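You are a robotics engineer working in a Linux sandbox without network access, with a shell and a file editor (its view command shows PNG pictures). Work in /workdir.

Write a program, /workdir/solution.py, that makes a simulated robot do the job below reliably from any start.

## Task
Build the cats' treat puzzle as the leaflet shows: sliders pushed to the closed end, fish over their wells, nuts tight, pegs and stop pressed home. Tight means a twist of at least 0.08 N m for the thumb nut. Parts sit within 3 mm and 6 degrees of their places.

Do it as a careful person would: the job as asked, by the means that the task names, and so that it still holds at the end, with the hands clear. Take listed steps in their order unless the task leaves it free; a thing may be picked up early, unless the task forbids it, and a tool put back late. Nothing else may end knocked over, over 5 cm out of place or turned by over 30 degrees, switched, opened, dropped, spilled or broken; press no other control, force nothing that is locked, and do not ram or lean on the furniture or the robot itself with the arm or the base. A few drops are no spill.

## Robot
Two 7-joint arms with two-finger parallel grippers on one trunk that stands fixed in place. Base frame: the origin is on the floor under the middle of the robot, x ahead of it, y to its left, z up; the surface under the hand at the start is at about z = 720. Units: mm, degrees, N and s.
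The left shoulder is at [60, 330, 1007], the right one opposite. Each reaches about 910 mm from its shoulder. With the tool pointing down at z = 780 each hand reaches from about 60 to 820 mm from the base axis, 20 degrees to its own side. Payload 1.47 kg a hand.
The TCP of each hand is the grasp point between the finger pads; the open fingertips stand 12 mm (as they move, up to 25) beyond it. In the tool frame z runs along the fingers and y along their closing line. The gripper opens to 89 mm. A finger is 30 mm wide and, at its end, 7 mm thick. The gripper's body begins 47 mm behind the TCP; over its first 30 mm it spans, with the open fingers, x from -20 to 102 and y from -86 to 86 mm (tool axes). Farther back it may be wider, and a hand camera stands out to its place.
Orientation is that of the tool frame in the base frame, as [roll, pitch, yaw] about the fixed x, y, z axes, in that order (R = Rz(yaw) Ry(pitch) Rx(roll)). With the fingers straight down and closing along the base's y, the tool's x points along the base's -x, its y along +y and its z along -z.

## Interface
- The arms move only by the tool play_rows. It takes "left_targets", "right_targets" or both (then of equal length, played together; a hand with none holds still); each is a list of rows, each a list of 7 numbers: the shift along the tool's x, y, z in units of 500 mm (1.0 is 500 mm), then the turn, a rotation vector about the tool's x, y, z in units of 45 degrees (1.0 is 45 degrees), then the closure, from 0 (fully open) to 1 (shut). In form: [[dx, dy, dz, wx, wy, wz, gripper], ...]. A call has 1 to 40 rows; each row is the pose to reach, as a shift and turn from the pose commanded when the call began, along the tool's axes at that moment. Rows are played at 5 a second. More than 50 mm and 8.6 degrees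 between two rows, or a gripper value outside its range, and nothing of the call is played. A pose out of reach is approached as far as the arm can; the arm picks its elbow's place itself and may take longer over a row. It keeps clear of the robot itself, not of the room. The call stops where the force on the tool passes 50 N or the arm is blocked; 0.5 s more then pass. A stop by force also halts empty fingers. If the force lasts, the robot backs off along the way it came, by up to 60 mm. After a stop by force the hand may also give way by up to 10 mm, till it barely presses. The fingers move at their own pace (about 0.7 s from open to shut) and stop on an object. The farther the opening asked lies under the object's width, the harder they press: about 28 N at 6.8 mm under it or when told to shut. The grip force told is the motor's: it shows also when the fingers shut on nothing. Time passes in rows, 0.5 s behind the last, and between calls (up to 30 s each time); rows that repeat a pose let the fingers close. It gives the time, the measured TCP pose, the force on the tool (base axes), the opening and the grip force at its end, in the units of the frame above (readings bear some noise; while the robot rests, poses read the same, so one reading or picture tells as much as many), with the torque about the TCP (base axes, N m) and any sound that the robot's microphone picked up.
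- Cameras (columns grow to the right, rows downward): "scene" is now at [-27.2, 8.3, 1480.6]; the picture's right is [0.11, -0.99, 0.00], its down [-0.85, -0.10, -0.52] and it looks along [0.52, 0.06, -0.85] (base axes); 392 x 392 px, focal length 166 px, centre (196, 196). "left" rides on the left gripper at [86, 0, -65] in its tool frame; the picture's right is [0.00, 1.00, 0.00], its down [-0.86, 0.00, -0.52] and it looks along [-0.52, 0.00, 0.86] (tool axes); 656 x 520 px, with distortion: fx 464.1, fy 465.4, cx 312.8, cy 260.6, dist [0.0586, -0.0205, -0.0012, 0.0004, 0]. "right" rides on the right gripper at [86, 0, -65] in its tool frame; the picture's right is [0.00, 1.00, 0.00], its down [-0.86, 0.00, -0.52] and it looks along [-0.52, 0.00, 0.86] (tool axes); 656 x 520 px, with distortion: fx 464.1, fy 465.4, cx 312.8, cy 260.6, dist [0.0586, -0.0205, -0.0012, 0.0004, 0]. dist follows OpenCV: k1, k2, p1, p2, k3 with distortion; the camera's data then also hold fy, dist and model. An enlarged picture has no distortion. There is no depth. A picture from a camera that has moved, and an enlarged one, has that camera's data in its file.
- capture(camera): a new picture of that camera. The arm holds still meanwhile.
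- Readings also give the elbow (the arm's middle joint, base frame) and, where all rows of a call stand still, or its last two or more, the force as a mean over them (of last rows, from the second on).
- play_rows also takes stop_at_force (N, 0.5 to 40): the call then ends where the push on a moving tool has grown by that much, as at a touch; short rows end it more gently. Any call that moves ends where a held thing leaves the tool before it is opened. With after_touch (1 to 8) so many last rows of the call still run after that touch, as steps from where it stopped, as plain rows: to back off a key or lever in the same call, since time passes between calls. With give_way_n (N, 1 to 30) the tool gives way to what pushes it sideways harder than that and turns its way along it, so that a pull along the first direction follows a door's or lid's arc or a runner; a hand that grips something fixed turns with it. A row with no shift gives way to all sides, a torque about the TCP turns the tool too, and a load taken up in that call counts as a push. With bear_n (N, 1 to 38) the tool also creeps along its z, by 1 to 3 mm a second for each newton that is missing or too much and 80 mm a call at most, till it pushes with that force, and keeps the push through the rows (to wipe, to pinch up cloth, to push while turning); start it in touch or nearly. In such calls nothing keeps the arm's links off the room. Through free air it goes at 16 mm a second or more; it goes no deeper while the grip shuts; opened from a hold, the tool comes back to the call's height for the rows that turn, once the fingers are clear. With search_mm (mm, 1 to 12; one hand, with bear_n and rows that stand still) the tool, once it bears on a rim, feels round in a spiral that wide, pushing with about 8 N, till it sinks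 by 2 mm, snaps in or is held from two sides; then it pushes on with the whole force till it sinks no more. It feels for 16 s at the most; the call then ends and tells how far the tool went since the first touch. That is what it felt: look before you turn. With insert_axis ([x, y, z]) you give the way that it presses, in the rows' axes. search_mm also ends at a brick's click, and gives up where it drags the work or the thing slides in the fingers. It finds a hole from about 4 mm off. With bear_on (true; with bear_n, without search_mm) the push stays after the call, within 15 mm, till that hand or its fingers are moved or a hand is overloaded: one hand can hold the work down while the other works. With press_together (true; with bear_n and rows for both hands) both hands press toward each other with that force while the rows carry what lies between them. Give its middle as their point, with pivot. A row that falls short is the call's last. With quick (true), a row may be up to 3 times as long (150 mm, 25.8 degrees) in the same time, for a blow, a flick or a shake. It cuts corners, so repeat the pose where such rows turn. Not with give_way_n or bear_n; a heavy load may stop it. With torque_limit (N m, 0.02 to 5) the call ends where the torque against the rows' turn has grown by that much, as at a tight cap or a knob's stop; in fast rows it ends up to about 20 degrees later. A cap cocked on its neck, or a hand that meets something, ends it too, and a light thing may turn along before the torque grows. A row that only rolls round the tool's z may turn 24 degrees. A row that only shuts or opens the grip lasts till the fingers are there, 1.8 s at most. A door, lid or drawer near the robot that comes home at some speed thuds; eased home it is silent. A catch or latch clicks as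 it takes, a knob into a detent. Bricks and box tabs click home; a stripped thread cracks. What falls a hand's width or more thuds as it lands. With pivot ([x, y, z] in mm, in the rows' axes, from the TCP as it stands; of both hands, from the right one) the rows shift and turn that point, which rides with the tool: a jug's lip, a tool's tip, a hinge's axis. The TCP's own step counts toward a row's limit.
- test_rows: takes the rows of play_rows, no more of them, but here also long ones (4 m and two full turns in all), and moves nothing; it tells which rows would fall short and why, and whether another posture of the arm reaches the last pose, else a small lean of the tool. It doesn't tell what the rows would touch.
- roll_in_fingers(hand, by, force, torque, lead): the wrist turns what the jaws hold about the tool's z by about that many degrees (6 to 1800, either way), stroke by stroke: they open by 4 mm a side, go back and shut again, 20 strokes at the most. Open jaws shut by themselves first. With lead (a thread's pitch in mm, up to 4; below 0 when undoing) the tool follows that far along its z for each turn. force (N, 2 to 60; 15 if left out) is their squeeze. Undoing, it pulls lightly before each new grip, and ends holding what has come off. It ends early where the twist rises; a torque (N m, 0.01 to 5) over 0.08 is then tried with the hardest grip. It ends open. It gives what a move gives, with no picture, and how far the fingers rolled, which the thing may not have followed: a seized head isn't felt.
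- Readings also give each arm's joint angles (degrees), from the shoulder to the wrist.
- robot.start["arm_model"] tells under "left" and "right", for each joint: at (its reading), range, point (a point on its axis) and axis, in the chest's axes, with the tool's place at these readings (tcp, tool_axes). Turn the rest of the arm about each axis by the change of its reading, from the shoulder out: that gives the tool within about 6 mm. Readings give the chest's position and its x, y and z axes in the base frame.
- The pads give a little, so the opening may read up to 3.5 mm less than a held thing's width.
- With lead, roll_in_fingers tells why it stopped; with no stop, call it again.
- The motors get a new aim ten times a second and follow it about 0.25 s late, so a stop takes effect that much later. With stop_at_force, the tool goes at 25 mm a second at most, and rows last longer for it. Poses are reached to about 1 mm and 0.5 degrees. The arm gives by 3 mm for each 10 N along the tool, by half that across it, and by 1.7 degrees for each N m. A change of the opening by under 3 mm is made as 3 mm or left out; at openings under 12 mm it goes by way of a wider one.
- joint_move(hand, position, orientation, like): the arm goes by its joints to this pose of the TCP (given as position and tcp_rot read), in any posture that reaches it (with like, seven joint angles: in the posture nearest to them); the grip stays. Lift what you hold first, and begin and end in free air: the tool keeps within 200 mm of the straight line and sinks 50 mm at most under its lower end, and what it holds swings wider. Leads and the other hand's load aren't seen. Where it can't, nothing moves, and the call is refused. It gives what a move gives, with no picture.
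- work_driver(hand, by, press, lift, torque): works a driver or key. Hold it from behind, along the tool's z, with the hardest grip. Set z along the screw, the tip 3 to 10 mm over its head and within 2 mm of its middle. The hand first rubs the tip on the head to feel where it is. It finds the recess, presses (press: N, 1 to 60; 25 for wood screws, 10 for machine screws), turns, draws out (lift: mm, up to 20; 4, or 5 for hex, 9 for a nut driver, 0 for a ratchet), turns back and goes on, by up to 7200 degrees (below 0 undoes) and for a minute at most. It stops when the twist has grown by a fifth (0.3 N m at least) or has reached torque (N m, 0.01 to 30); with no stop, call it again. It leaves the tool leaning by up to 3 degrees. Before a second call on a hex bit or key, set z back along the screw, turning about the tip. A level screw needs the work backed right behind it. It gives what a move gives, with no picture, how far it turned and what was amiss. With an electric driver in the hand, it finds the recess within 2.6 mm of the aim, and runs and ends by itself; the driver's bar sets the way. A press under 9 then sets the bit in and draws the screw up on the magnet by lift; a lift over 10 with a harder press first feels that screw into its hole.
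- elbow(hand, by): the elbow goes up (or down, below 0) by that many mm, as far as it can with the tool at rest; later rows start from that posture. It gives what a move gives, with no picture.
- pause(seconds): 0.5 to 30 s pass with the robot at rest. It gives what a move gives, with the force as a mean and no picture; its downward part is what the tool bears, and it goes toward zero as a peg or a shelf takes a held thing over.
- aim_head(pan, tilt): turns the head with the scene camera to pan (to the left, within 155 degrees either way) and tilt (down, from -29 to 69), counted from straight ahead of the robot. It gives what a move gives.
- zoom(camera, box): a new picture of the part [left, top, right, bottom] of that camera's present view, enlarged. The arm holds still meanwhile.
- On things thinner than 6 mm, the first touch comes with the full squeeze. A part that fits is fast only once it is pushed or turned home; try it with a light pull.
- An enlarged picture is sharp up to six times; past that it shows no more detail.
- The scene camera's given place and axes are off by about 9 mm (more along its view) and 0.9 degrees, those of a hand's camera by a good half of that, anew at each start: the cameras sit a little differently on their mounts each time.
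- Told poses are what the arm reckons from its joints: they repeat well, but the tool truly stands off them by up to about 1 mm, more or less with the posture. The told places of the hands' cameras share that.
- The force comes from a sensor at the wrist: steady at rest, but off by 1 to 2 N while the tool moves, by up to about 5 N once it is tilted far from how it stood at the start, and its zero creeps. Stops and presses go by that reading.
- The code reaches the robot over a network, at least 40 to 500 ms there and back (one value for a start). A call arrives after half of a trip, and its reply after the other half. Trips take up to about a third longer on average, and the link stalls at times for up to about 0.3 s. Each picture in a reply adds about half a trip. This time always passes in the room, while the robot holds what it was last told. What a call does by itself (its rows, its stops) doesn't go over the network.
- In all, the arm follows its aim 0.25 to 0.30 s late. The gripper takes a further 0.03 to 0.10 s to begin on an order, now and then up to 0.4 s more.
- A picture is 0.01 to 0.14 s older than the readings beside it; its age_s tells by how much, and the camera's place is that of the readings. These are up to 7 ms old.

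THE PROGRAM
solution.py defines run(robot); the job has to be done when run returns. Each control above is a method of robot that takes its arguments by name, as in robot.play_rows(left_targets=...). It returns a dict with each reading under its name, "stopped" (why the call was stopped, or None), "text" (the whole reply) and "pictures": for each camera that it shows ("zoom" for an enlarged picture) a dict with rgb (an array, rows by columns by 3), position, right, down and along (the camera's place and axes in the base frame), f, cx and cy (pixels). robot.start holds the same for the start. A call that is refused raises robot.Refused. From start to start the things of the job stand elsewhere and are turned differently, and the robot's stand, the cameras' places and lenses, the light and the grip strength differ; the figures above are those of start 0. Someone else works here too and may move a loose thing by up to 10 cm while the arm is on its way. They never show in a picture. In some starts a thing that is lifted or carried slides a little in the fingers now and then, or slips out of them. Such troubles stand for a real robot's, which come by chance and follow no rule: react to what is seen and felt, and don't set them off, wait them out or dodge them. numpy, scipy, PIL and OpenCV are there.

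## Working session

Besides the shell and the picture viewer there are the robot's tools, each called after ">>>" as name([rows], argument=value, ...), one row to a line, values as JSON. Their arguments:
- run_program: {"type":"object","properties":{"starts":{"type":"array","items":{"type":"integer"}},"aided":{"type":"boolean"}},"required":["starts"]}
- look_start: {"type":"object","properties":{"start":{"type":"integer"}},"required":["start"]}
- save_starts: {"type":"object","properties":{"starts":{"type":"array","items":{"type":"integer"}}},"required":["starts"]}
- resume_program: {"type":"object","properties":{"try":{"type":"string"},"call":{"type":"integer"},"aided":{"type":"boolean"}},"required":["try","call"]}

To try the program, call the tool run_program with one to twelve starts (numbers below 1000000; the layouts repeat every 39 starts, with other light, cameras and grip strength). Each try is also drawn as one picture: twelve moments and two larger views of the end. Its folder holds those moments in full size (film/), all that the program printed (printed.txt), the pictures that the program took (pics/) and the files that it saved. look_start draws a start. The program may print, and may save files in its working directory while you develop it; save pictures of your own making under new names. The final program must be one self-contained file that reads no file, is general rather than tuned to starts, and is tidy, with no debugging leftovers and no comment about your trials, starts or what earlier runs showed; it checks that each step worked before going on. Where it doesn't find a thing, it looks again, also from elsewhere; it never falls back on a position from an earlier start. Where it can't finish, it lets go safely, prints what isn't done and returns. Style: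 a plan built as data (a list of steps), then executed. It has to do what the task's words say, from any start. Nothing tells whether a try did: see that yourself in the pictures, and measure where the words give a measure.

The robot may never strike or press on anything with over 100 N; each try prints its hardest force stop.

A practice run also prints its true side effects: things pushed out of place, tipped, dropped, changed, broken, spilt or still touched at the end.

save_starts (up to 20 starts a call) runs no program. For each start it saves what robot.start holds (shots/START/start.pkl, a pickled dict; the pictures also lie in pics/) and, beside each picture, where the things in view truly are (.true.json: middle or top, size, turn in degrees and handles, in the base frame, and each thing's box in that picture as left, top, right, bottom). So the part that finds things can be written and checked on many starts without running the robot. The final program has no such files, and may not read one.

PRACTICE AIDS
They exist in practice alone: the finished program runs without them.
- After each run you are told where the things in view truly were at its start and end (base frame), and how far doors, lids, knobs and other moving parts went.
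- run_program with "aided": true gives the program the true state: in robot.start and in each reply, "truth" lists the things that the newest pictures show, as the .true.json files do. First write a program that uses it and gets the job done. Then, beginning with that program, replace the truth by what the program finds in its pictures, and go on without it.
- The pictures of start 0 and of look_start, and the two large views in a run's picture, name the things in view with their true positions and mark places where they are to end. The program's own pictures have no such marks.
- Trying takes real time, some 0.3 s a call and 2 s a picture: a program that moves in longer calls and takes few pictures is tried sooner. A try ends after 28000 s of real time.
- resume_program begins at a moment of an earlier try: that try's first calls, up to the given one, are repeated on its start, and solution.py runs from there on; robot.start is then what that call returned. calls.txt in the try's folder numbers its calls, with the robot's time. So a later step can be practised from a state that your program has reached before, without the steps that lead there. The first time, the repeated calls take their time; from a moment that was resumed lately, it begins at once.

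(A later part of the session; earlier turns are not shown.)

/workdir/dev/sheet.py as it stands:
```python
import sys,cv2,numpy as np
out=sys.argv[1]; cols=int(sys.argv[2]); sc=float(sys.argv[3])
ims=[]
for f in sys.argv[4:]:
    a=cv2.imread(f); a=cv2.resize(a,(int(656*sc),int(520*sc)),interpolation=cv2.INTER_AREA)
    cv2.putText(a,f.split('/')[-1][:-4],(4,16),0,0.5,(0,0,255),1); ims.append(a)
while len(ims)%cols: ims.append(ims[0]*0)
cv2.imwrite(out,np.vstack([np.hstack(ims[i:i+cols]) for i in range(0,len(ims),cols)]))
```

View /workdir/tmp/a.png

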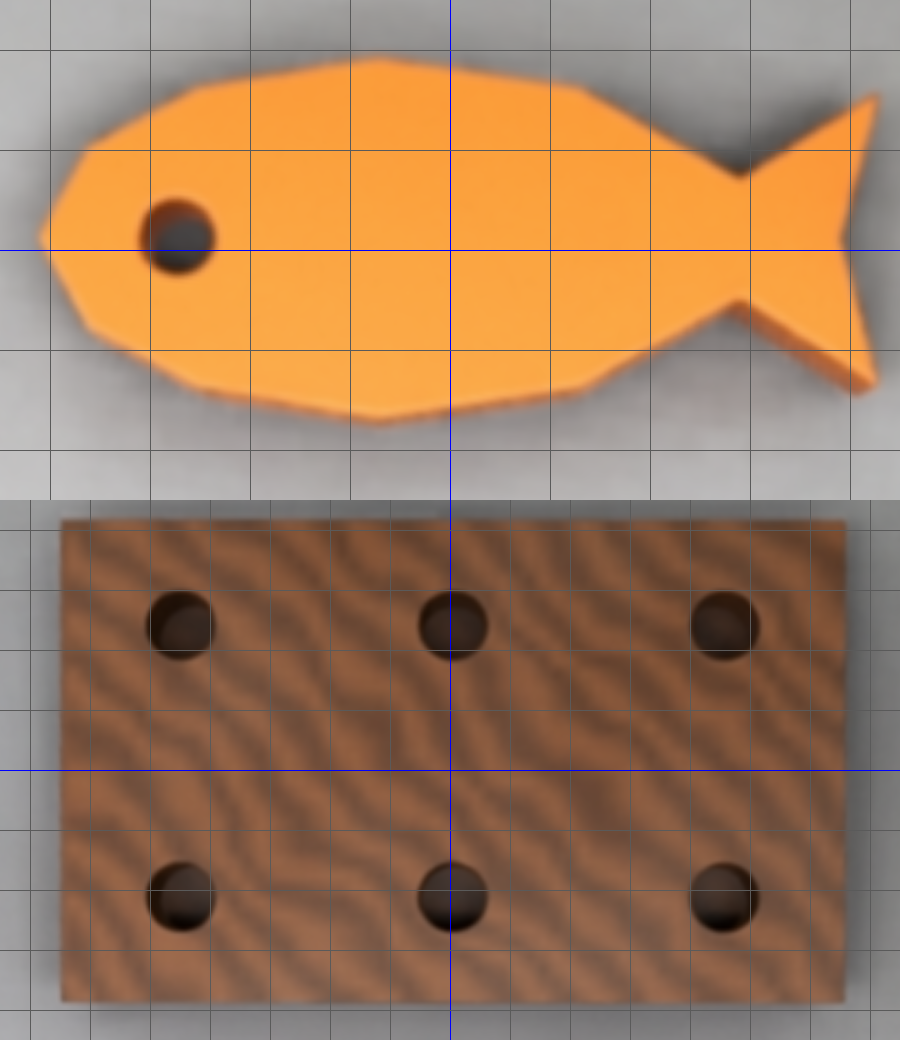

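```bash
cd /workdir && ls . src dev tmp runs && cat src/a_head.py src/b_shapes.py
```

```text
.:
dev
pics
runs
shots
solution.py
src
start0
tmp

dev:
base0.py
lib.py
sheet.py

runs:
002_start1
004_start0
005_start0
006_start0
007_start1
007_start10
007_start17
007_start2
007_start28
007_start8

src:
a_head.py
b_shapes.py
c_vision.py

tmp:
a.png
ba.py
c0.pkl
cal.pkl
cal.py
fing.py
k.py
k2.py
mont.py
mont0.png
mont1.png
mont2.png
mont3.png
r.py
shape.py
"""Build the cats' treat puzzle in the order of its leaflet.

The hand cameras are calibrated on the board and on the fingers, and the table is surveyed.
Each step of PLAN then takes one part: a grasp that suits both ends of the trip is chosen with
a model of the arms, the part is looked at before it is taken and again in the fingers over its
place, it is set in by feel, and the result is checked in a picture.

Poses are 4 x 4 matrices in the base frame. Units are mm, degrees and N.
"""
import itertools
from collections import namedtuple

import cv2
import numpy as np
from scipy.ndimage import map_coordinates
from scipy.optimize import least_squares
from scipy.spatial.transform import Rotation

TABLE = 720.0
UP = np.array([0.0, 0.0, 1.0])


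class Trouble(Exception):
    """Something did not go as planned; the step may be tried again."""


# ---------------------------------------------------------------- poses

def shift(x=0.0, y=0.0, z=0.0):
    pose = np.eye(4)
    pose[:3, 3] = x, y, z
    return pose


def turn(axis, angle):
    """The pose turned by angle about the x, y or z axis; angle may be an array."""
    i, j = {"x": (1, 2), "y": (2, 0), "z": (0, 1)}[axis]
    angle = np.radians(angle)
    pose = np.zeros(np.shape(angle) + (4, 4)) + np.eye(4)
    pose[..., i, i] = pose[..., j, j] = np.cos(angle)
    pose[..., j, i] = np.sin(angle)
    pose[..., i, j] = -np.sin(angle)
    return pose


def from_vector(vector):
    """The pose of a shift and a rotation vector."""
    pose = shift(*vector[:3])
    pose[:3, :3] = cv2.Rodrigues(np.radians(np.array(vector[3:6], float)))[0]
    return pose


def to_vector(pose):
    return np.r_[pose[:3, 3], Rotation.from_matrix(pose[:3, :3]).as_rotvec(degrees=True)]


def inverse(pose):
    result = np.eye(4)
    result[:3, :3] = pose[:3, :3].T
    result[:3, 3] = -pose[:3, 3] @ pose[:3, :3]
    return result


def placed(pose, points):
    return np.asarray(points, float) @ pose[:3, :3].T + pose[:3, 3]


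def raised(pose, height):
    return shift(z=height) @ pose


def gap(a, b):
    """The distance and the angle between two poses."""
    vector = to_vector(inverse(a) @ b)
    return np.linalg.norm(vector[:3]), np.linalg.norm(vector[3:])


def wrap(angle):
    return (angle + 180.0) % 360.0 - 180.0


def heading(vector):
    return np.degrees(np.arctan2(vector[1], vector[0]))


def angle_between(a, b):
    return np.degrees(np.arctan2(np.linalg.norm(np.cross(a, b)), np.dot(a, b)))


def pointing(side, lean=0.0):
    """Fingers down, the camera's side toward the heading side, fingers leant to that side."""
    return turn("z", side) @ turn("x", 180.0) @ turn("y", lean)


# ---------------------------------------------------------------- the kit

def ring(radius, z, x=0.0, y=0.0, count=32):
    angles = np.linspace(0, 2 * np.pi, count, endpoint=False)
    return np.c_[x + radius * np.cos(angles), y + radius * np.sin(angles), np.full(count, z)]


def turned(*profile):
    """The corners of a convex body of revolution, from (radius, z) pairs."""
    return np.vstack([ring(radius, z) for radius, z in profile])


def prism(half_outline, low, high):
    """The corners of a convex plate that is symmetric about its x axis."""
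    return np.array([(x, side * y, z) for x, y in half_outline for side in (1, -1)
                     for z in (low, high)], float)


def block(xs, ys, zs):
    return np.array(list(itertools.product(xs, ys, zs)), float)


# The board's frame: origin on the table under its middle, x toward the channel's open end.
BOARD_HALF = (160.0, 110.0)
BOARD_TOP = 30.0
FLOOR = 16.0
CHANNEL_Y, CHANNEL_HALF, CHANNEL_END, LIPS_END = -75.0, 20.75, -145.0, 88.0
BAY_X = 124.0
STOP_HOLE = (107.0, CHANNEL_Y)
PEG_HOLES = [(x, y) for x in (85.0, 132.0) for y in (75.0, 25.0, -25.0)]
STUDS = [(-135.0, -5.0), (-40.0, -5.0)]
STUD_TOP = 49.0
WELLS = [(-95.0, -5.0), (0.0, -5.0)]
RECESSES = {"teal cup": (-120.0, 70.0), "yellow cup": (-50.0, 70.0), "pink cup": (20.0, 70.0)}
HOLE_RADIUS, WELL_RADIUS, RECESS_RADIUS = 5.25, 11.0, 23.6
CUP_HEIGHTS = {"teal cup": 54.0, "yellow cup": 42.0, "pink cup": 32.0}
STEM = 10.0
```

```bash
cd /workdir && cat src/c_vision.py && cat dev/base0.py dev/lib.py
```

```text
# ---------------------------------------------------------------- pictures

# Typical (red / green, blue / green) of each material under white light.
COLOURS = {
    "grey": [(1.0, 1.0)],
    "wood": [(1.25, 0.57), (1.38, 0.48), (1.12, 0.62)],
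    "brown": [(1.6, 0.65), (1.85, 0.55)],
    "blue": [(0.55, 1.65), (0.68, 1.4)],
    "green": [(0.55, 0.4), (0.65, 0.55)],
    "teal": [(0.25, 0.9), (0.45, 0.92)],
    "red": [(4.5, 0.85), (3.2, 0.85)],
    "orange": [(1.8, 0.32), (1.55, 0.45)],
    "yellow": [(1.2, 0.2), (1.05, 0.3)],
    "pink": [(1.65, 1.15), (2.0, 1.3), (1.4, 1.08)],
}
DARK = 45.0


def camera_pose(picture):
    pose = shift(*picture["position"])
    axes = np.c_[picture["right"], picture["down"], picture["along"]]
    pose[:3, :3] = Rotation.from_matrix(axes).as_matrix()
    return pose


class View:
    """A picture with its camera."""

    def __init__(self, picture, correction=np.eye(4), gains=None):
        self.told = camera_pose(picture)
        self.pose = self.told @ correction
        self.focal = np.array([picture["f"], picture.get("fy", picture["f"])])
        self.centre = np.array([picture["cx"], picture["cy"]]) - 0.5
        self.dist = np.array(picture.get("dist", np.zeros(5)), float)
        rgb = cv2.GaussianBlur(picture["rgb"].astype(np.float32), (0, 0), 0.7)
        self.gains = self.white_balance(rgb) if gains is None else gains
        self.rgb = rgb * self.gains
        self.shape = rgb.shape[:2]
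        self.dark = self.rgb.max(axis=2) < DARK
        self.labels = self.classify()

    @staticmethod
    def white_balance(rgb):
        """The gains that make the table grey."""
        pixels = rgb[::4, ::4].reshape(-1, 3)
        top, bottom = pixels.max(axis=1), pixels.min(axis=1)
        greys = pixels[(top > 70) & (top < 215) & (bottom > 0.76 * top)]
        if len(greys) < 100:
            return np.ones(3, np.float32)
        return np.median(greys[:, 1:2] / greys, axis=0)

    def classify(self):
        ratios = np.log((self.rgb[..., ::2] + 4) / (self.rgb[..., 1:2] + 4))
        labels, best = np.zeros(self.shape, np.uint8), np.full(self.shape, np.inf, np.float32)
        for label, shades in enumerate(COLOURS.values()):
            for red, blue in np.log(shades).astype(np.float32):
                distance = (ratios[..., 0] - red) ** 2 + 0.6 * (ratios[..., 1] - blue) ** 2
                labels[distance < best] = label
                best = np.minimum(best, distance)
        return labels

    def mask(self, colour):
        return (self.labels == list(COLOURS).index(colour)) & ~self.dark

    def project(self, points, camera=None):
        """Pixels of points; those far outside the field of view land far outside the picture."""
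        local = placed(inverse(self.pose if camera is None else camera), points)
        x, y = np.moveaxis(local[..., :2] / np.maximum(local[..., 2:], 5.0), -1, 0)
        k1, k2, p1, p2 = self.dist[:4]
        r2 = np.minimum(x * x + y * y, 1.2)
        radial = 1 + k1 * r2 + k2 * r2 * r2
        u = x * radial + 2 * p1 * x * y + p2 * (r2 + 2 * x * x)
        v = y * radial + 2 * p2 * x * y + p1 * (r2 + 2 * y * y)
        return np.stack([u, v], axis=-1) * self.focal + self.centre

    def rays(self, pixels):
        scaled = (np.reshape(pixels, (-1, 1, 2)) - self.centre) / self.focal
        ideal = cv2.undistortPoints(scaled, np.eye(3), self.dist)[:, 0]
        return np.c_[ideal, np.ones(len(ideal))] @ self.pose[:3, :3].T

    def on_level(self, pixels, z):
        """Where the rays of pixels meet the level z."""
        rays, eye = self.rays(pixels), self.pose[:3, 3]
        return eye + rays * ((z - eye[2]) / np.minimum(rays[:, 2:], -1e-3))

    def inside(self, pixels, margin=3):
        return ((pixels > margin) & (pixels < np.array(self.shape[::-1]) - 1 - margin)).all(axis=-1)

    def sample(self, image, pixels):
        return map_coordinates(image, [pixels[..., 1], pixels[..., 0]], order=1, mode="nearest",
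                               output=np.float32)

    def silhouette(self, pieces, pose, camera=None):
        """The pixels that a body of convex pieces covers."""
        image = np.zeros(self.shape, np.uint8)
        for piece in pieces:
            pixels = np.clip(self.project(placed(pose, piece), camera), -4000, 4000)
            hull = cv2.convexHull(np.round(pixels * 16).astype(np.int32))
            cv2.fillConvexPoly(image, hull, 1, shift=4)
        return image.astype(bool)


# ---------------------------------------------------------------- fitting models to edges

STEP = 0.5
EDGE_NOISE = 1.5
Matches = namedtuple("Matches", "points pixels normals tried")


def strongest(response, steps, least):
    """Per row, where the response peaks (near the middle is preferred) and whether it counts."""
    rows = np.arange(len(response))
    weighted = response * (1 - 0.5 * (steps / steps[-1]) ** 2)
    k = weighted[:, 1:-1].argmax(axis=1) + 1
    before, peak, after = (response[rows, k + i] for i in (-1, 0, 1))
    bend = np.minimum(before - 2 * peak + after, -1e-6)
    offsets = steps[k] + STEP * np.clip((before - after) / (2 * bend), -1, 1)
    return offsets, peak > least


def match_falls(view, image, points, outward, pose, reach, ground, camera=None):
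    """Match model edges to places where image falls on leaving the material marked in ground."""
    pixels = view.project(placed(pose, points), camera)
    along = view.project(placed(pose, points + 0.1 * np.cross(outward[:, 3:], outward[:, :3])),
                         camera) - pixels
    across = view.project(placed(pose, points + 0.1 * outward[:, :3]), camera) - pixels
    normals = along[:, ::-1] * [1, -1]
    normals *= np.sign((normals * across).sum(axis=1, keepdims=True))
    normals /= np.linalg.norm(normals, axis=1, keepdims=True) + 1e-9
    steps = np.arange(-reach - 1, reach + 1.01, STEP)
    lines = pixels[:, None] + normals[:, None] * steps[:, None]
    fall = view.sample(image, lines - normals[:, None]) - view.sample(image, lines + normals[:, None])
    fall *= view.sample(ground, lines - 3 * normals[:, None]) > 0.5
    offsets, good = strongest(fall, steps, 10.0)
    tried = view.inside(pixels, reach + 4) & (view.sample(ground, lines).max(axis=1) > 0.5)
    good &= tried
    found = pixels + normals * offsets[:, None]
    return Matches(points[good], found[good], normals[good], int(tried.sum()))


def misfit(view, matches, pose, camera=None):
    """How many pixels each matched edge lies off its model."""
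    pixels = view.project(placed(pose, matches.points), camera)
    return ((pixels - matches.pixels) * matches.normals).sum(axis=1)


def solve(residuals, start, sigmas, softness, rounds=3):
    """Robust Gauss-Newton; sigmas tell how far from zero each unknown is expected."""
    x, sigmas = np.array(start, float), np.asarray(sigmas, float)
    errors = residuals(x)
    slopes = np.array([residuals(x + step) - errors for step in 0.01 * np.eye(len(x))]).T / 0.01
    for _ in range(rounds):
        weighted = slopes.T / (1 + (errors / softness) ** 2) / EDGE_NOISE ** 2
        x -= np.linalg.solve(weighted @ slopes + np.diag(sigmas ** -2), weighted @ errors + x / sigmas ** 2)
        errors = residuals(x)
    return x


def straight_edge(a, b, outward, spacing=8.0, face=UP):
    """Points along an edge of a face, each with the direction off the face and its normal."""
    count = max(3, int(np.linalg.norm(np.subtract(b, a)) / spacing))
    points = np.linspace(a, b, count + 2)[1:-1]
    return np.c_[points, np.tile(np.r_[outward, face], (count, 1))]


def hole_edge(centre, radius, z, count=16):
    return np.c_[ring(radius, z, *centre, count), -ring(1.0, 0.0, count=count), np.tile(UP, (count, 1))]


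def board_edges():
    (x, y), z = BOARD_HALF, BOARD_TOP
    inner, outer = CHANNEL_Y + CHANNEL_HALF, CHANNEL_Y - CHANNEL_HALF
    lines = [((-x, -y), (x, -y), (0, -1)), ((-x, y), (x, y), (0, 1)), ((-x, -y), (-x, y), (-1, 0)),
             ((x, inner), (x, y), (1, 0)), ((CHANNEL_END, inner), (LIPS_END, inner), (0, -1)),
             ((CHANNEL_END, outer), (LIPS_END, outer), (0, 1)),
             ((CHANNEL_END, outer), (CHANNEL_END, inner), (1, 0))]
    return np.vstack([straight_edge((*a, z), (*b, z), (*outward, 0)) for a, b, outward in lines]
                     + [hole_edge(centre, HOLE_RADIUS, z) for centre in PEG_HOLES]
                     + [hole_edge(centre, WELL_RADIUS, z) for centre in WELLS]
                     + [hole_edge(centre, RECESS_RADIUS, z, 24) for centre in RECESSES.values()]
                     + [hole_edge(STOP_HOLE, HOLE_RADIUS, FLOOR)])


BOARD_EDGES = board_edges()


def match_board(view, pose, reach, camera=None):
    return match_falls(view, view.rgb[..., 0], BOARD_EDGES[:, :3], BOARD_EDGES[:, 3:], pose, reach,
                       view.mask("wood").astype(np.uint8), camera)


def finger_edges():
    """Edges of the fully open fingers in the tool's frame, as the hand camera sees them."""
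    edges = []
    for side in (1, -1):
        y, inward = side * 45.3, (0, -side, 0)
        edges += [straight_edge((-12, y, 11.1), (12, y, 11.1), UP, 1.2, inward),
                  straight_edge((-16, y, -10), (-16, y, 8), (-1, 0, 0), 1.2, inward),
                  straight_edge((15, side * 46, 9.9), (15, side * 51, 9.9), UP, 0.4, (1, 0, 0))]
    return np.vstack(edges)


FINGER_EDGES = finger_edges()


def match_outline(view, mask, pieces, pose, reach, hidden):
    """Match the outline of a body of convex pieces to the rim of mask, outside hidden."""
    hulls = []
    for piece in pieces:
        pixels = view.project(placed(pose, piece))
        order = cv2.convexHull(pixels.astype(np.float32), returnPoints=False)[:, 0]
        sides = np.roll(pixels[order], -1, axis=0) - pixels[order]
        lengths = np.linalg.norm(sides, axis=1) + 1e-9
        hulls.append((piece[order], pixels[order], sides[:, ::-1] * [1, -1] / lengths[:, None], lengths))
    spacing = max(2.0, sum(hull[3].sum() for hull in hulls) / 200)
    points, normals = [], []
    for corners, _, outward, lengths in hulls:
        ends = np.cumsum(lengths)
        marks = np.arange(0, ends[-1], spacing)
        side = np.searchsorted(ends, marks)
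        share = (1 - (ends[side] - marks) / lengths[side])[:, None]
        along = corners[side] * (1 - share) + np.roll(corners, -1, axis=0)[side] * share
        beside = view.project(placed(pose, along)) + 2.5 * outward[side]
        free = np.ones(len(along), bool)
        for _, other, directions, _ in hulls:
            free &= (beside @ directions.T - (other * directions).sum(axis=1)).max(axis=1) > 0
        points.append(along[free])
        normals.append(outward[side][free])
    points, normals = np.vstack(points), np.vstack(normals)
    pixels = view.project(placed(pose, points))
    steps = np.arange(-reach - 1, reach + 1.01, STEP)
    lines, unit = pixels[:, None] + normals[:, None] * steps[:, None], normals[:, None]
    change = np.linalg.norm([view.sample(channel, lines - unit) - view.sample(channel, lines + unit)
                             for channel in np.moveaxis(view.rgb, 2, 0)], axis=0)
    mask, hidden = mask.view(np.uint8), hidden.view(np.uint8)
    change *= (view.sample(mask, lines - 2.5 * unit) > 0.5) & (view.sample(mask, lines + 3 * unit) < 0.5)
    change *= view.sample(hidden, lines + 2 * unit) < 0.5
    offsets, good = strongest(change, steps, 10.0)
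    tried = view.inside(pixels) & (view.sample(hidden, pixels + 2 * normals) < 0.5)
    good &= tried
    found = pixels + normals * offsets[:, None]
    return Matches(points[good], found[good], normals[good], int(tried.sum()))

import numpy as np, cv2, pickle, os
from scipy.spatial.transform import Rotation as Rot
def unit(v):
    v=np.asarray(v,float); return v/np.linalg.norm(v)
def down(yaw,tilt=0.):
    "tool z down, tool x (camera side) at heading yaw; tilt>0 leans fingers toward the camera side"
    return (Rot.from_euler('z',yaw,degrees=True)*Rot.from_euler('x',180,degrees=True)*Rot.from_euler('y',tilt,degrees=True)).as_matrix()
class Arm:
    def __init__(s,robot,name):
        s.robot=robot; s.n=name; s.g=0.; s.take(robot.start); s.log=[]
    def take(s,r):
        s.r=r; s.p=np.array(r[s.n+'_position']); s.R=Rot.from_euler('xyz',r[s.n+'_tcp_rot'],degrees=True).as_matrix()
        s.q=r[s.n+'_joint angles']; s.w=r[s.n+'_gripper_width']; s.f=np.array(r[s.n+'_wrist_force'])
    def rows(s,way,step=45,astep=8):
        rows=[];p0,R0=s.p,s.R
        for p,R in way:
            rv=Rot.from_matrix(R0.T@R).as_rotvec()
            n=int(max(1,np.ceil(np.linalg.norm(p-p0)/step),np.ceil(np.degrees(np.linalg.norm(rv))/astep)))
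            for i in range(1,n+1):
                rows.append((p0+(p-p0)*i/n,R0@Rot.from_rotvec(rv*i/n).as_matrix()))
            p0,R0=p,R
        return rows
    def enc(s,rows):
        return [[*(s.R.T@(p-s.p)/500).tolist(),*(Rot.from_matrix(s.R.T@R).as_rotvec(degrees=True)/45).tolist(),s.g] for p,R in rows]
    def go(s,p,R=None,step=45,astep=8,hold=0,**k):
        p=np.array(p,float); R=s.R if R is None else R
        rows=s.rows([(p,R)],step,astep); rows+=[rows[-1]]*hold
        while rows:
            part,rows=rows[:20],rows[20:]
            r=s.robot.play_rows(**{s.n+'_targets':s.enc(part)},**k); s.take(r)
            if r['stopped']: print('STOP',r['stopped']); break
        print(s.n,'go',p.round(1),'err',(s.p-p).round(1),round(np.degrees(np.linalg.norm(Rot.from_matrix(R.T@s.R).as_rotvec())),1),s.q,s.f,r['time'])
        return r
    def grip(s,w):
        s.g=float(np.clip(1-w/89.,0,1)); r=s.robot.play_rows(**{s.n+'_targets':[[0,0,0,0,0,0,s.g]]}); s.take(r); print('grip',w,s.w,r[s.n+'_grip_force']); return r
    def cap(s,tag=''):
        r=s.robot.capture(camera=s.n); pic=r['pictures'][s.n]
        s.log.append(dict(pic=pic,p=s.p,R=s.R,w=s.w,tag=tag,truth=r.get('truth'),keys=list(r.keys()),q=s.q)); return r
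    def look(s,target,yaw,tilt,dist,tag=''):
        R=down(yaw,tilt); along=R@[-.518,0,.8554]
        s.go(np.array(target)-dist*along-R@[86,0,-65],R,hold=1); return s.cap(tag)
UPPER=np.array([52.5,0,293.]);FORE=np.array([-77.5,0,342.5]);HAND=np.array([-76.,0,247])
LIM=np.array([[-175,175],[-116,118],[-175,175],[-3,181],[-175,175],[-95,178],[-175,175.]])
def rz(a):
    a=np.radians(a);c,s,o=np.cos(a),np.sin(a),np.zeros_like(a); return np.stack([c,-s,o,s,c,o,o,o,o+1],-1).reshape(np.shape(a)+(3,3))
def ry(a):
    a=np.radians(a);c,s,o=np.cos(a),np.sin(a),np.zeros_like(a); return np.stack([c,o,s,o,o+1,o,-s,o,c],-1).reshape(np.shape(a)+(3,3))
def wrap(a): return (a+180)%360-180
def ik(n,p,R):
    S=np.array([60,330 if n=='left' else -330,1007.])
    q7=np.arange(-174,175,1.5); R6=R@rz(-q7-180); W=p-R6@HAND; v=S-W
    c=((v*v).sum(-1)-UPPER@UPPER-FORE@FORE)/(2*np.linalg.norm(UPPER)*np.linalg.norm(FORE))
    q4=np.degrees(np.arccos(np.clip(c,-1,1))+np.arctan2(52.5,293)+np.arctan2(77.5,342.5))
    u=-(ry(-q4)@UPPER+FORE); w=np.einsum('nji,nj->ni',R6,v); s5=-w[:,1]/u[:,0]
    q5=np.degrees(np.arcsin(np.clip(s5,-1,1)))
    q6=wrap(np.degrees(np.arctan2(u[:,0]*np.cos(np.radians(q5)),u[:,2])-np.arctan2(w[:,0],w[:,2])))
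    R3=R6@ry(-q6)@rz(-q5)@ry(-q4); sg=np.where(R3[:,2,0]>0,-1,1)
    q2=sg*np.degrees(np.arccos(R3[:,2,2])); q1=np.degrees(np.arctan2(sg*R3[:,1,2],sg*R3[:,0,2])); q3=np.degrees(np.arctan2(sg*R3[:,2,1],-sg*R3[:,2,0]))
    q=np.stack([q1,q2,q3,q4,q5,q6,q7],-1); ok=(abs(c)<1)&(abs(s5)<1)&((q>LIM[:,0])&(q<LIM[:,1])).all(-1)
    E=S+R3@UPPER
    cost=np.where(ok,(q5/40)**2+(q3/60)**2+np.maximum(0,abs(q7)-150)**2/200+(E[:,2]<950)*50,np.inf)
    i=cost.argmin()
    if not ok[i]: return None
    return q[i]*([-1,1,-1,1,-1,1,-1] if n=='left' else 1)
def jm(s,p,R):
    p=np.array(p,float); q=ik(s.n,p,R)
    if q is None: print('no ik',p); return
    t0=s.r['time']
    try: r=s.robot.joint_move(hand=s.n,position=p.tolist(),orientation=Rot.from_matrix(R).as_euler('xyz',degrees=True).tolist(),like=q.tolist())
    except s.robot.Refused as e: print('REFUSED',e); return
    s.take(r); print(s.n,'jm',p.round(0),'err',(s.p-p).round(1),q.round(0),s.q,r['time'],r['stopped'],[k for k in r if k not in s.robot.start and k!='truth'],r['text'][:100].split('time')[0])
    return r
Arm.jm=jm
def jlook(s,target,yaw,tilt,dist,tag=''):
    R=down(yaw,tilt); along=R@[-.518,0,.8554]
    s.jm(np.array(target)-dist*along-R@[86,0,-65],R); return s.cap(tag)
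Arm.jlook=jlook
import glob
_g={}
exec(compile(''.join(open(f).read() for f in sorted(glob.glob('/workdir/src/*.py'))),'solution','exec'),_g)
globals().update(_g)
import numpy as np, pickle, json
np.set_printoptions(suppress=True,linewidth=170,precision=2)
```

```bash
cd /workdir && cat tmp/shape.py && cat solution.py | tail -80
```

```text
import sys; sys.path.insert(0,'dev')
from lib import *
d=pickle.load(open('runs/005_start0/log.pkl','rb'))
B0=shift(488,85,720)@turn('z',-178)
def calib(logs,useb):
    V=[View(l['pic']) for l in logs]
    T=[shift(*l['p']) for l in logs]
    for t,l in zip(T,logs): t[:3,:3]=l['R']
    M0=from_vector(np.mean([to_vector(inverse(t)@v.told) for t,v in zip(T,V)],0))
    V=V[:useb]; n=len(V); x=np.zeros(9+6*n); sig=np.r_[[50,50,50],[5,5,5,1,1,1],np.tile([.5,.5,.5,.03,.03,.03],n)]
    br=np.max([v.rgb.max(2) for v in V],0); v0=V[0]
    def unpack(x): return B0@shift(x[0],x[1])@turn('z',x[2]),[v.told@from_vector(x[3:9])@from_vector(x[9+6*i:15+6*i]) for i,v in enumerate(V)],M0@from_vector(x[3:9])
    for reach in (14,8,4,2,2):
        B,C,Mt=unpack(x); M=[match_board(v,B,reach,c) for v,c in zip(V,C)]
        F=match_falls(v0,-br,FINGER_EDGES[:,:3],FINGER_EDGES[:,3:],np.eye(4),reach*2,(br<70).astype('u1'),Mt)
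        def res(x):
            B,C,Mt=unpack(x); return np.concatenate([misfit(v,m,B,c) for v,m,c in zip(V,M,C)]+[misfit(v0,F,np.eye(4),Mt)])
        x=solve(res,x,sig,reach/4)
    print(x[:9],np.median(abs(res(x))),len(F.points),F.tried,np.median(abs(misfit(v0,F,np.eye(4),Mt))))
    return from_vector(x[3:9])
cR=calib(d['R'],11); cL=calib(d['L'],4)
VR=[View(l['pic'],cR) for l in d['R']]; VL=[View(l['pic'],cL) for l in d['L']]
pickle.dump((cR,cL),open('tmp/c0.pkl','wb'))
def fit(name,V,colour,make,p0,T0):
    x=np.r_[0,0,0,p0]; n=len(V)
    def T(x): return shift(x[0],x[1])@T0[0]@turn('z',x[2])@T0[1]
    for reach in (10,6,4,3,2,2):
        P0=make(*x[3:]); obs=[]
        for v in V:
            hid=cv2.dilate(v.dark.astype('u1'),np.ones((5,5)))>0
            if colour in('teal',): hid[:]=0
            m=match_outline(v,v.mask(colour) if colour!='white' else (v.rgb.min(2)>1.22*np.median(v.rgb.min(2))),P0,T(x),reach,hid)
            allp=np.vstack(P0); 
            # attach to nearest two-vertex blend
            idx=np.argsort(np.linalg.norm(m.points[:,None]-allp[None],axis=2),1)[:,0] if len(m.points) else np.zeros(0,int)
            obs.append((m,idx))
        base=np.vstack(P0); xs=x.copy()
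        def res(dx):
            y=xs+dx; D=np.vstack(make(*y[3:]))-base
            return np.concatenate([misfit(v,m._replace(points=m.points+D[i]),T(y)) for v,(m,i) in zip(V,obs)])
        x=xs+solve(res,x*0,np.full(len(x),3.),reach/3)
    print(name,x[:3],x[3:],np.median(abs(res(x-xs))).round(2),[len(m.points) for m,_ in obs])
I=np.eye(4)
fit('slider',[VR[i] for i in(11,12,13,14,16)],'blue',lambda a,b,c,h,r,H:[prism([(a,b-c),(a-c,b),(c-a,b),(-a,b-c)],0,h),turned((r,h),(r,H-2),(r-2,H))],[25,20,4,7,7.5,32],(shift(507,-114,720)@turn('z',105),I))
fit('peg',[VR[i] for i in(11,12,14,15,16)],'green',lambda r,rs,s,L,c,rt:[turned((r,s),(r,L-c),(rt+(r-rt)*.7,L-c*.3),(rt,L)),turned((rs-.8,0),(rs,1),(rs,s))],[8,5,10,47,4,5],(shift(603,-136,728)@turn('z',108),turn('y',90)@shift(z=-23.5)))
fit('stop',[VR[i] for i in(15,16,13,12)],'red',lambda r,rs,s,L,c:[turned((r,s),(r,L-c),(r-c,L)),turned((rs-.8,0),(rs,1),(rs,s))],[11,5,10,36,1.5],(shift(670,-229,731)@turn('z',165),turn('y',90)@shift(z=-18)))
fit('rack',[VR[i] for i in(16,14,13,11,15)],'brown',lambda a,b,h:[block((-a,a),(-b,b),(0,h))],[65,40,14],(shift(530,-255,720)@turn('z',-90),I))
fit('pink',[VR[i] for i in(0,1,7,8)],'pink',lambda r,h,r2:[turned((r2,0),(r,h))],[23,32,23],(shift(433,263,720),I))
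fit('lid',[VL[i] for i in(0,1,3)]+[VR[7],VR[10]],'brown',lambda r,a,b,k,H:[turned((r,a),(r,b)),turned((k,b),(k,H-2),(k-2,H))],[24,4,10,7.5,27],(shift(440,381,720),I))
def rect(v,T,z,xr,yr,s=6):
    X,Y=np.meshgrid(np.arange(-xr,xr,1/s),np.arange(yr,-yr,-1/s)); uv=v.project(placed(T,np.stack([X,Y,0*X+z],-1))).astype('f4')
    im=cv2.remap(v.rgb,uv[...,0],uv[...,1],cv2.INTER_CUBIC).clip(0,255).astype('u1')
    for x in range(-xr//10*10+10,xr,10): cv2.line(im,((x+xr)*s,0),((x+xr)*s,2000),(0,0,255) if x==0 else(90,90,90))
    for y in range(-yr//10*10+10,yr,10): cv2.line(im,(0,(yr-y)*s),(2000,(yr-y)*s),(0,0,255) if y==0 else(90,90,90))
    return im
a=rect(VR[13],shift(434,-234,720)@turn('z',-85),10,45,25,10); b=rect(VR[16],shift(530,-255,720)@turn('z',-90),14,75,45)
cv2.imwrite('tmp/a.png',np.vstack([a,b])[...,::-1])
v=VR[13]; m=v.mask('orange'); c=max(cv2.findContours(m.astype('u1'),cv2.RETR_LIST,cv2.CHAIN_APPROX_NONE)[0],key=len)
P=placed(inverse(shift(434,-234,720)@turn('z',-85)),v.on_level(cv2.approxPolyDP(c,1.0,True)[:,0].astype(float),730)); print(P[:,:2].round(1).tolist())
            r=s.robot.play_rows(**{s.n+'_targets':s.enc(part)},**k); s.take(r)
            if r['stopped']: print('STOP',r['stopped']); break
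        print(s.n,'go',p.round(1),'err',(s.p-p).round(1),round(np.degrees(np.linalg.norm(Rot.from_matrix(R.T@s.R).as_rotvec())),1),s.q,s.f,r['time'])
        return r
    def grip(s,w):
        s.g=float(np.clip(1-w/89.,0,1)); r=s.robot.play_rows(**{s.n+'_targets':[[0,0,0,0,0,0,s.g]]}); s.take(r); print('grip',w,s.w,r[s.n+'_grip_force']); return r
    def cap(s,tag=''):
        r=s.robot.capture(camera=s.n); pic=r['pictures'][s.n]
        s.log.append(dict(pic=pic,p=s.p,R=s.R,w=s.w,tag=tag,truth=r.get('truth'),keys=list(r.keys()),q=s.q)); return r
    def look(s,target,yaw,tilt,dist,tag=''):
        R=down(yaw,tilt); along=R@[-.518,0,.8554]
        s.go(np.array(target)-dist*along-R@[86,0,-65],R,hold=1); return s.cap(tag)
UPPER=np.array([52.5,0,293.]);FORE=np.array([-77.5,0,342.5]);HAND=np.array([-76.,0,247])
LIM=np.array([[-175,175],[-116,118],[-175,175],[-3,181],[-175,175],[-95,178],[-175,175.]])
def rz(a):
    a=np.radians(a);c,s,o=np.cos(a),np.sin(a),np.zeros_like(a); return np.stack([c,-s,o,s,c,o,o,o,o+1],-1).reshape(np.shape(a)+(3,3))
def ry(a):
    a=np.radians(a);c,s,o=np.cos(a),np.sin(a),np.zeros_like(a); return np.stack([c,o,s,o,o+1,o,-s,o,c],-1).reshape(np.shape(a)+(3,3))
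def wrap(a): return (a+180)%360-180
def ik(n,p,R):
    S=np.array([60,330 if n=='left' else -330,1007.])
    q7=np.arange(-174,175,1.5); R6=R@rz(-q7-180); W=p-R6@HAND; v=S-W
    c=((v*v).sum(-1)-UPPER@UPPER-FORE@FORE)/(2*np.linalg.norm(UPPER)*np.linalg.norm(FORE))
    q4=np.degrees(np.arccos(np.clip(c,-1,1))+np.arctan2(52.5,293)+np.arctan2(77.5,342.5))
    u=-(ry(-q4)@UPPER+FORE); w=np.einsum('nji,nj->ni',R6,v); s5=-w[:,1]/u[:,0]
    q5=np.degrees(np.arcsin(np.clip(s5,-1,1)))
    q6=wrap(np.degrees(np.arctan2(u[:,0]*np.cos(np.radians(q5)),u[:,2])-np.arctan2(w[:,0],w[:,2])))
    R3=R6@ry(-q6)@rz(-q5)@ry(-q4); sg=np.where(R3[:,2,0]>0,-1,1)
    q2=sg*np.degrees(np.arccos(R3[:,2,2])); q1=np.degrees(np.arctan2(sg*R3[:,1,2],sg*R3[:,0,2])); q3=np.degrees(np.arctan2(sg*R3[:,2,1],-sg*R3[:,2,0]))
    q=np.stack([q1,q2,q3,q4,q5,q6,q7],-1); ok=(abs(c)<1)&(abs(s5)<1)&((q>LIM[:,0])&(q<LIM[:,1])).all(-1)
    E=S+R3@UPPER
    cost=np.where(ok,(q5/40)**2+(q3/60)**2+np.maximum(0,abs(q7)-150)**2/200+(E[:,2]<950)*50,np.inf)
    i=cost.argmin()
    if not ok[i]: return None
    return q[i]*([-1,1,-1,1,-1,1,-1] if n=='left' else 1)
def jm(s,p,R):
    p=np.array(p,float); q=ik(s.n,p,R)
    if q is None: print('no ik',p); return
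    t0=s.r['time']
    try: r=s.robot.joint_move(hand=s.n,position=p.tolist(),orientation=Rot.from_matrix(R).as_euler('xyz',degrees=True).tolist(),like=q.tolist())
    except s.robot.Refused as e: print('REFUSED',e); return
    s.take(r); print(s.n,'jm',p.round(0),'err',(s.p-p).round(1),q.round(0),s.q,r['time'],r['stopped'],[k for k in r if k not in s.robot.start and k!='truth'],r['text'][:100].split('time')[0])
    return r
Arm.jm=jm
def jlook(s,target,yaw,tilt,dist,tag=''):
    R=down(yaw,tilt); along=R@[-.518,0,.8554]
    s.jm(np.array(target)-dist*along-R@[86,0,-65],R); return s.cap(tag)
Arm.jlook=jlook
import time
def run(robot):
    t0=time.time(); T={}
    class P:
        def __getattr__(s,k):
            f=getattr(robot,k)
            if not callable(f) or k=='Refused': return f
            def g(**a):
                t=time.time(); r=f(**a); T.setdefault(k,[]).append(time.time()-t); return r
            return g
    rb=P()
    L=Arm(rb,'left');R=Arm(rb,'right')
    b=np.array([t for t in robot.start['truth'] if t['name']=='puzzle board'][0]['centre'],float); b[2]=750
    def view(A,tg,rel,tilt,dist,tag):
        sy=330 if A is L else -330
        hd=np.degrees(np.arctan2(tg[1]-sy,tg[0]-60))+rel*(1 if A is R else -1)
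        for dt in (0,-10,-20,-30,10,20):
            Rm=down(hd,tilt+dt); p=np.array(tg)-dist*(Rm@[-.518,0,.8554])-Rm@[86,0,-65]
            if ik(A.n,p,Rm) is not None: break
        A.jm(p,Rm); A.cap(tag)
    def own(A):
        s=1 if A is L else -1
        view(A,[690,s*380,720],0,31,430,'far'); view(A,[400,s*400,720],0,25,430,'near')
    def board(A):
        view(A,b,140,10,360,'b1'); view(A,b,60,20,330,'b2'); view(A,b,-30,35,380,'b3')
    own(L); L.jm([230,620,1030],down(60,10))
    board(R); own(R)
    r=rb.pause(seconds=.5); print(R.p,r['right_position'],R.log[-1]['pic']['position'],rb.capture(camera='right')['pictures']['right']['position'])
    R.jm([230,-620,1030],down(-60,10))
    board(L)
    pickle.dump(dict(L=L.log,R=R.log,start=robot.start),open('log.pkl','wb'))
    print({k:(len(v),round(np.mean(v),2)) for k,v in T.items()},time.time()-t0)
```

View /workdir/start0/pics/000_scene.png

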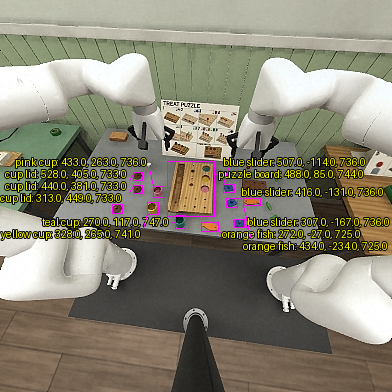

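```bash
cd /workdir && ls runs/007_start8 runs/007_start8/pics shots/3 shots/3/pics && python dev/sheet.py tmp/a.png 4 0.6 runs/007_start8/pics/*left*.png runs/007_start8/pics/*right*.png && cat shots/3/pics/*scene*.true.json | head -c 3000
```

```text
runs/007_start8:
calls.txt
film
film.png
log.pkl
pics
printed.txt
solution.py

runs/007_start8/pics:
000_left.json
000_left.png
000_right.json
000_right.png
000_scene.json
000_scene.png
002_left.json
002_left.png
005_left.json
005_left.png
008_right.json
008_right.png
011_right.json
011_right.png
013_right.json
013_right.png
016_right.json
016_right.png
018_right.json
018_right.png
020_right.json
020_right.png
025_left.json
025_left.png
027_left.json
027_left.png
030_left.json
030_left.png

shots/3:
pics
start.pkl

shots/3/pics:
000_left.json
000_left.png
000_left.true.json
000_right.json
000_right.png
000_right.true.json
000_scene.json
000_scene.png
000_scene.true.json
{"time_s": 0.0, "things": [{"name": "puzzle board", "centre": [539.0, 40.0, 744.0], "size": [320.0, 220.0, 49.0], "yaw": -93.0, "tilt": 0, "foot_top_z": [720.0, 769.0], "box": [156, 178, 220, 215]}, {"name": "blue slider", "centre": [401.0, -265.0, 736.0], "size": [50.0, 40.0, 32.0], "yaw": -98.0, "tilt": 0, "foot_top_z": [720.0, 752.0], "box": [245, 213, 255, 222]}, {"name": "blue slider", "centre": [490.0, -223.0, 736.0], "size": [50.0, 40.0, 32.0], "yaw": -101.0, "tilt": 0, "foot_top_z": [720.0, 752.0], "box": [234, 199, 244, 207]}, {"name": "blue slider", "centre": [555.0, -188.0, 736.0], "size": [50.0, 40.0, 32.0], "yaw": -103.0, "tilt": 0, "foot_top_z": [720.0, 752.0], "box": [226, 189, 235, 197]}, {"name": "teal cup", "centre": [357.0, 2.0, 747.0], "size": [46.0, 46.0, 54.0], "yaw": -80.0, "tilt": 0, "foot_top_z": [720.0, 774.0], "box": [192, 217, 202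, 231]}, {"name": "cup lid", "centre": [409.0, 287.0, 733.0], "size": [48.0, 48.0, 27.0], "yaw": -96.0, "tilt": 0, "foot_top_z": [720.0, 747.0], "box": [135, 214, 145, 222]}, {"name": "yellow cup", "centre": [482.0, 381.0, 741.0], "size": [46.0, 46.0, 42.0], "yaw": 15.0, "tilt": 0, "foot_top_z": [720.0, 762.0], "box": [117, 199, 129, 211]}, {"name": "cup lid", "centre": [483.0, 277.0, 733.0], "size": [48.0, 48.0, 27.0], "yaw": -86.0, "tilt": 0, "foot_top_z": [720.0, 747.0], "box": [139, 202, 149, 210]}, {"name": "pink cup", "centre": [577.0, 418.0, 736.0], "size": [46.0, 46.0, 32.0], "yaw": 74.0, "tilt": 0, "foot_top_z": [720.0, 752.0], "box": [115, 186, 126, 196]}, {"name": "cup lid", "centre": [602.0, 321.0, 733.0], "size": [48.0, 48.0, 27.0], "yaw": -55.0, "tilt": 0, "foot_top_z": [720.0, 747.0], "box": [135, 185, 144, 192]}, {"name": "orange fish", "centre": [410.0, -371.0, 725.0], "size": [80.0, 36.0, 10.0], "yaw": 94.0, "tilt": 0, "foot_top_z": [720.0, 730.0], "box": [262, 212, 279, 219]}, {"name": "orange fish", "centre": [536.0, -396.0, 725.0], "size": [80.0, 36.0, 10.0], "yaw": 97.0, "tilt": 0, "foot_top_z": [720.0, 730.0], "box": [261, 192, 277, 198]}, {"name": "green peg", "centre": [706.0, -112.0, 728.0], "size": [16.0, 16.0, 47.0], "yaw": -32.0, "tilt": 91, "foot_top_z": [719.0, 736.0]}, {"name": "green peg", "centre": [750.0, -479.0, 728.0], "size": [16.0, 16.0, 47.0], "yaw": -105.0, "tilt": 91, "foot_top_z": [719.0, 736.0]}, {"name": "green peg", "centre": [648.0, -245.0, 728.0], "size": [16.0, 16.0, 47.0], "yaw": 109.0, "tilt": 91, "foot_top_z": [719.0, 736.0]}, {"name": "green peg", "centre": [800.0, -337.0, 728.0], "size": [16.0, 16.0, 47.0], "yaw": 34.0, "tilt": 91, "foot_top_z": [719.0, 736.0]}]}
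```

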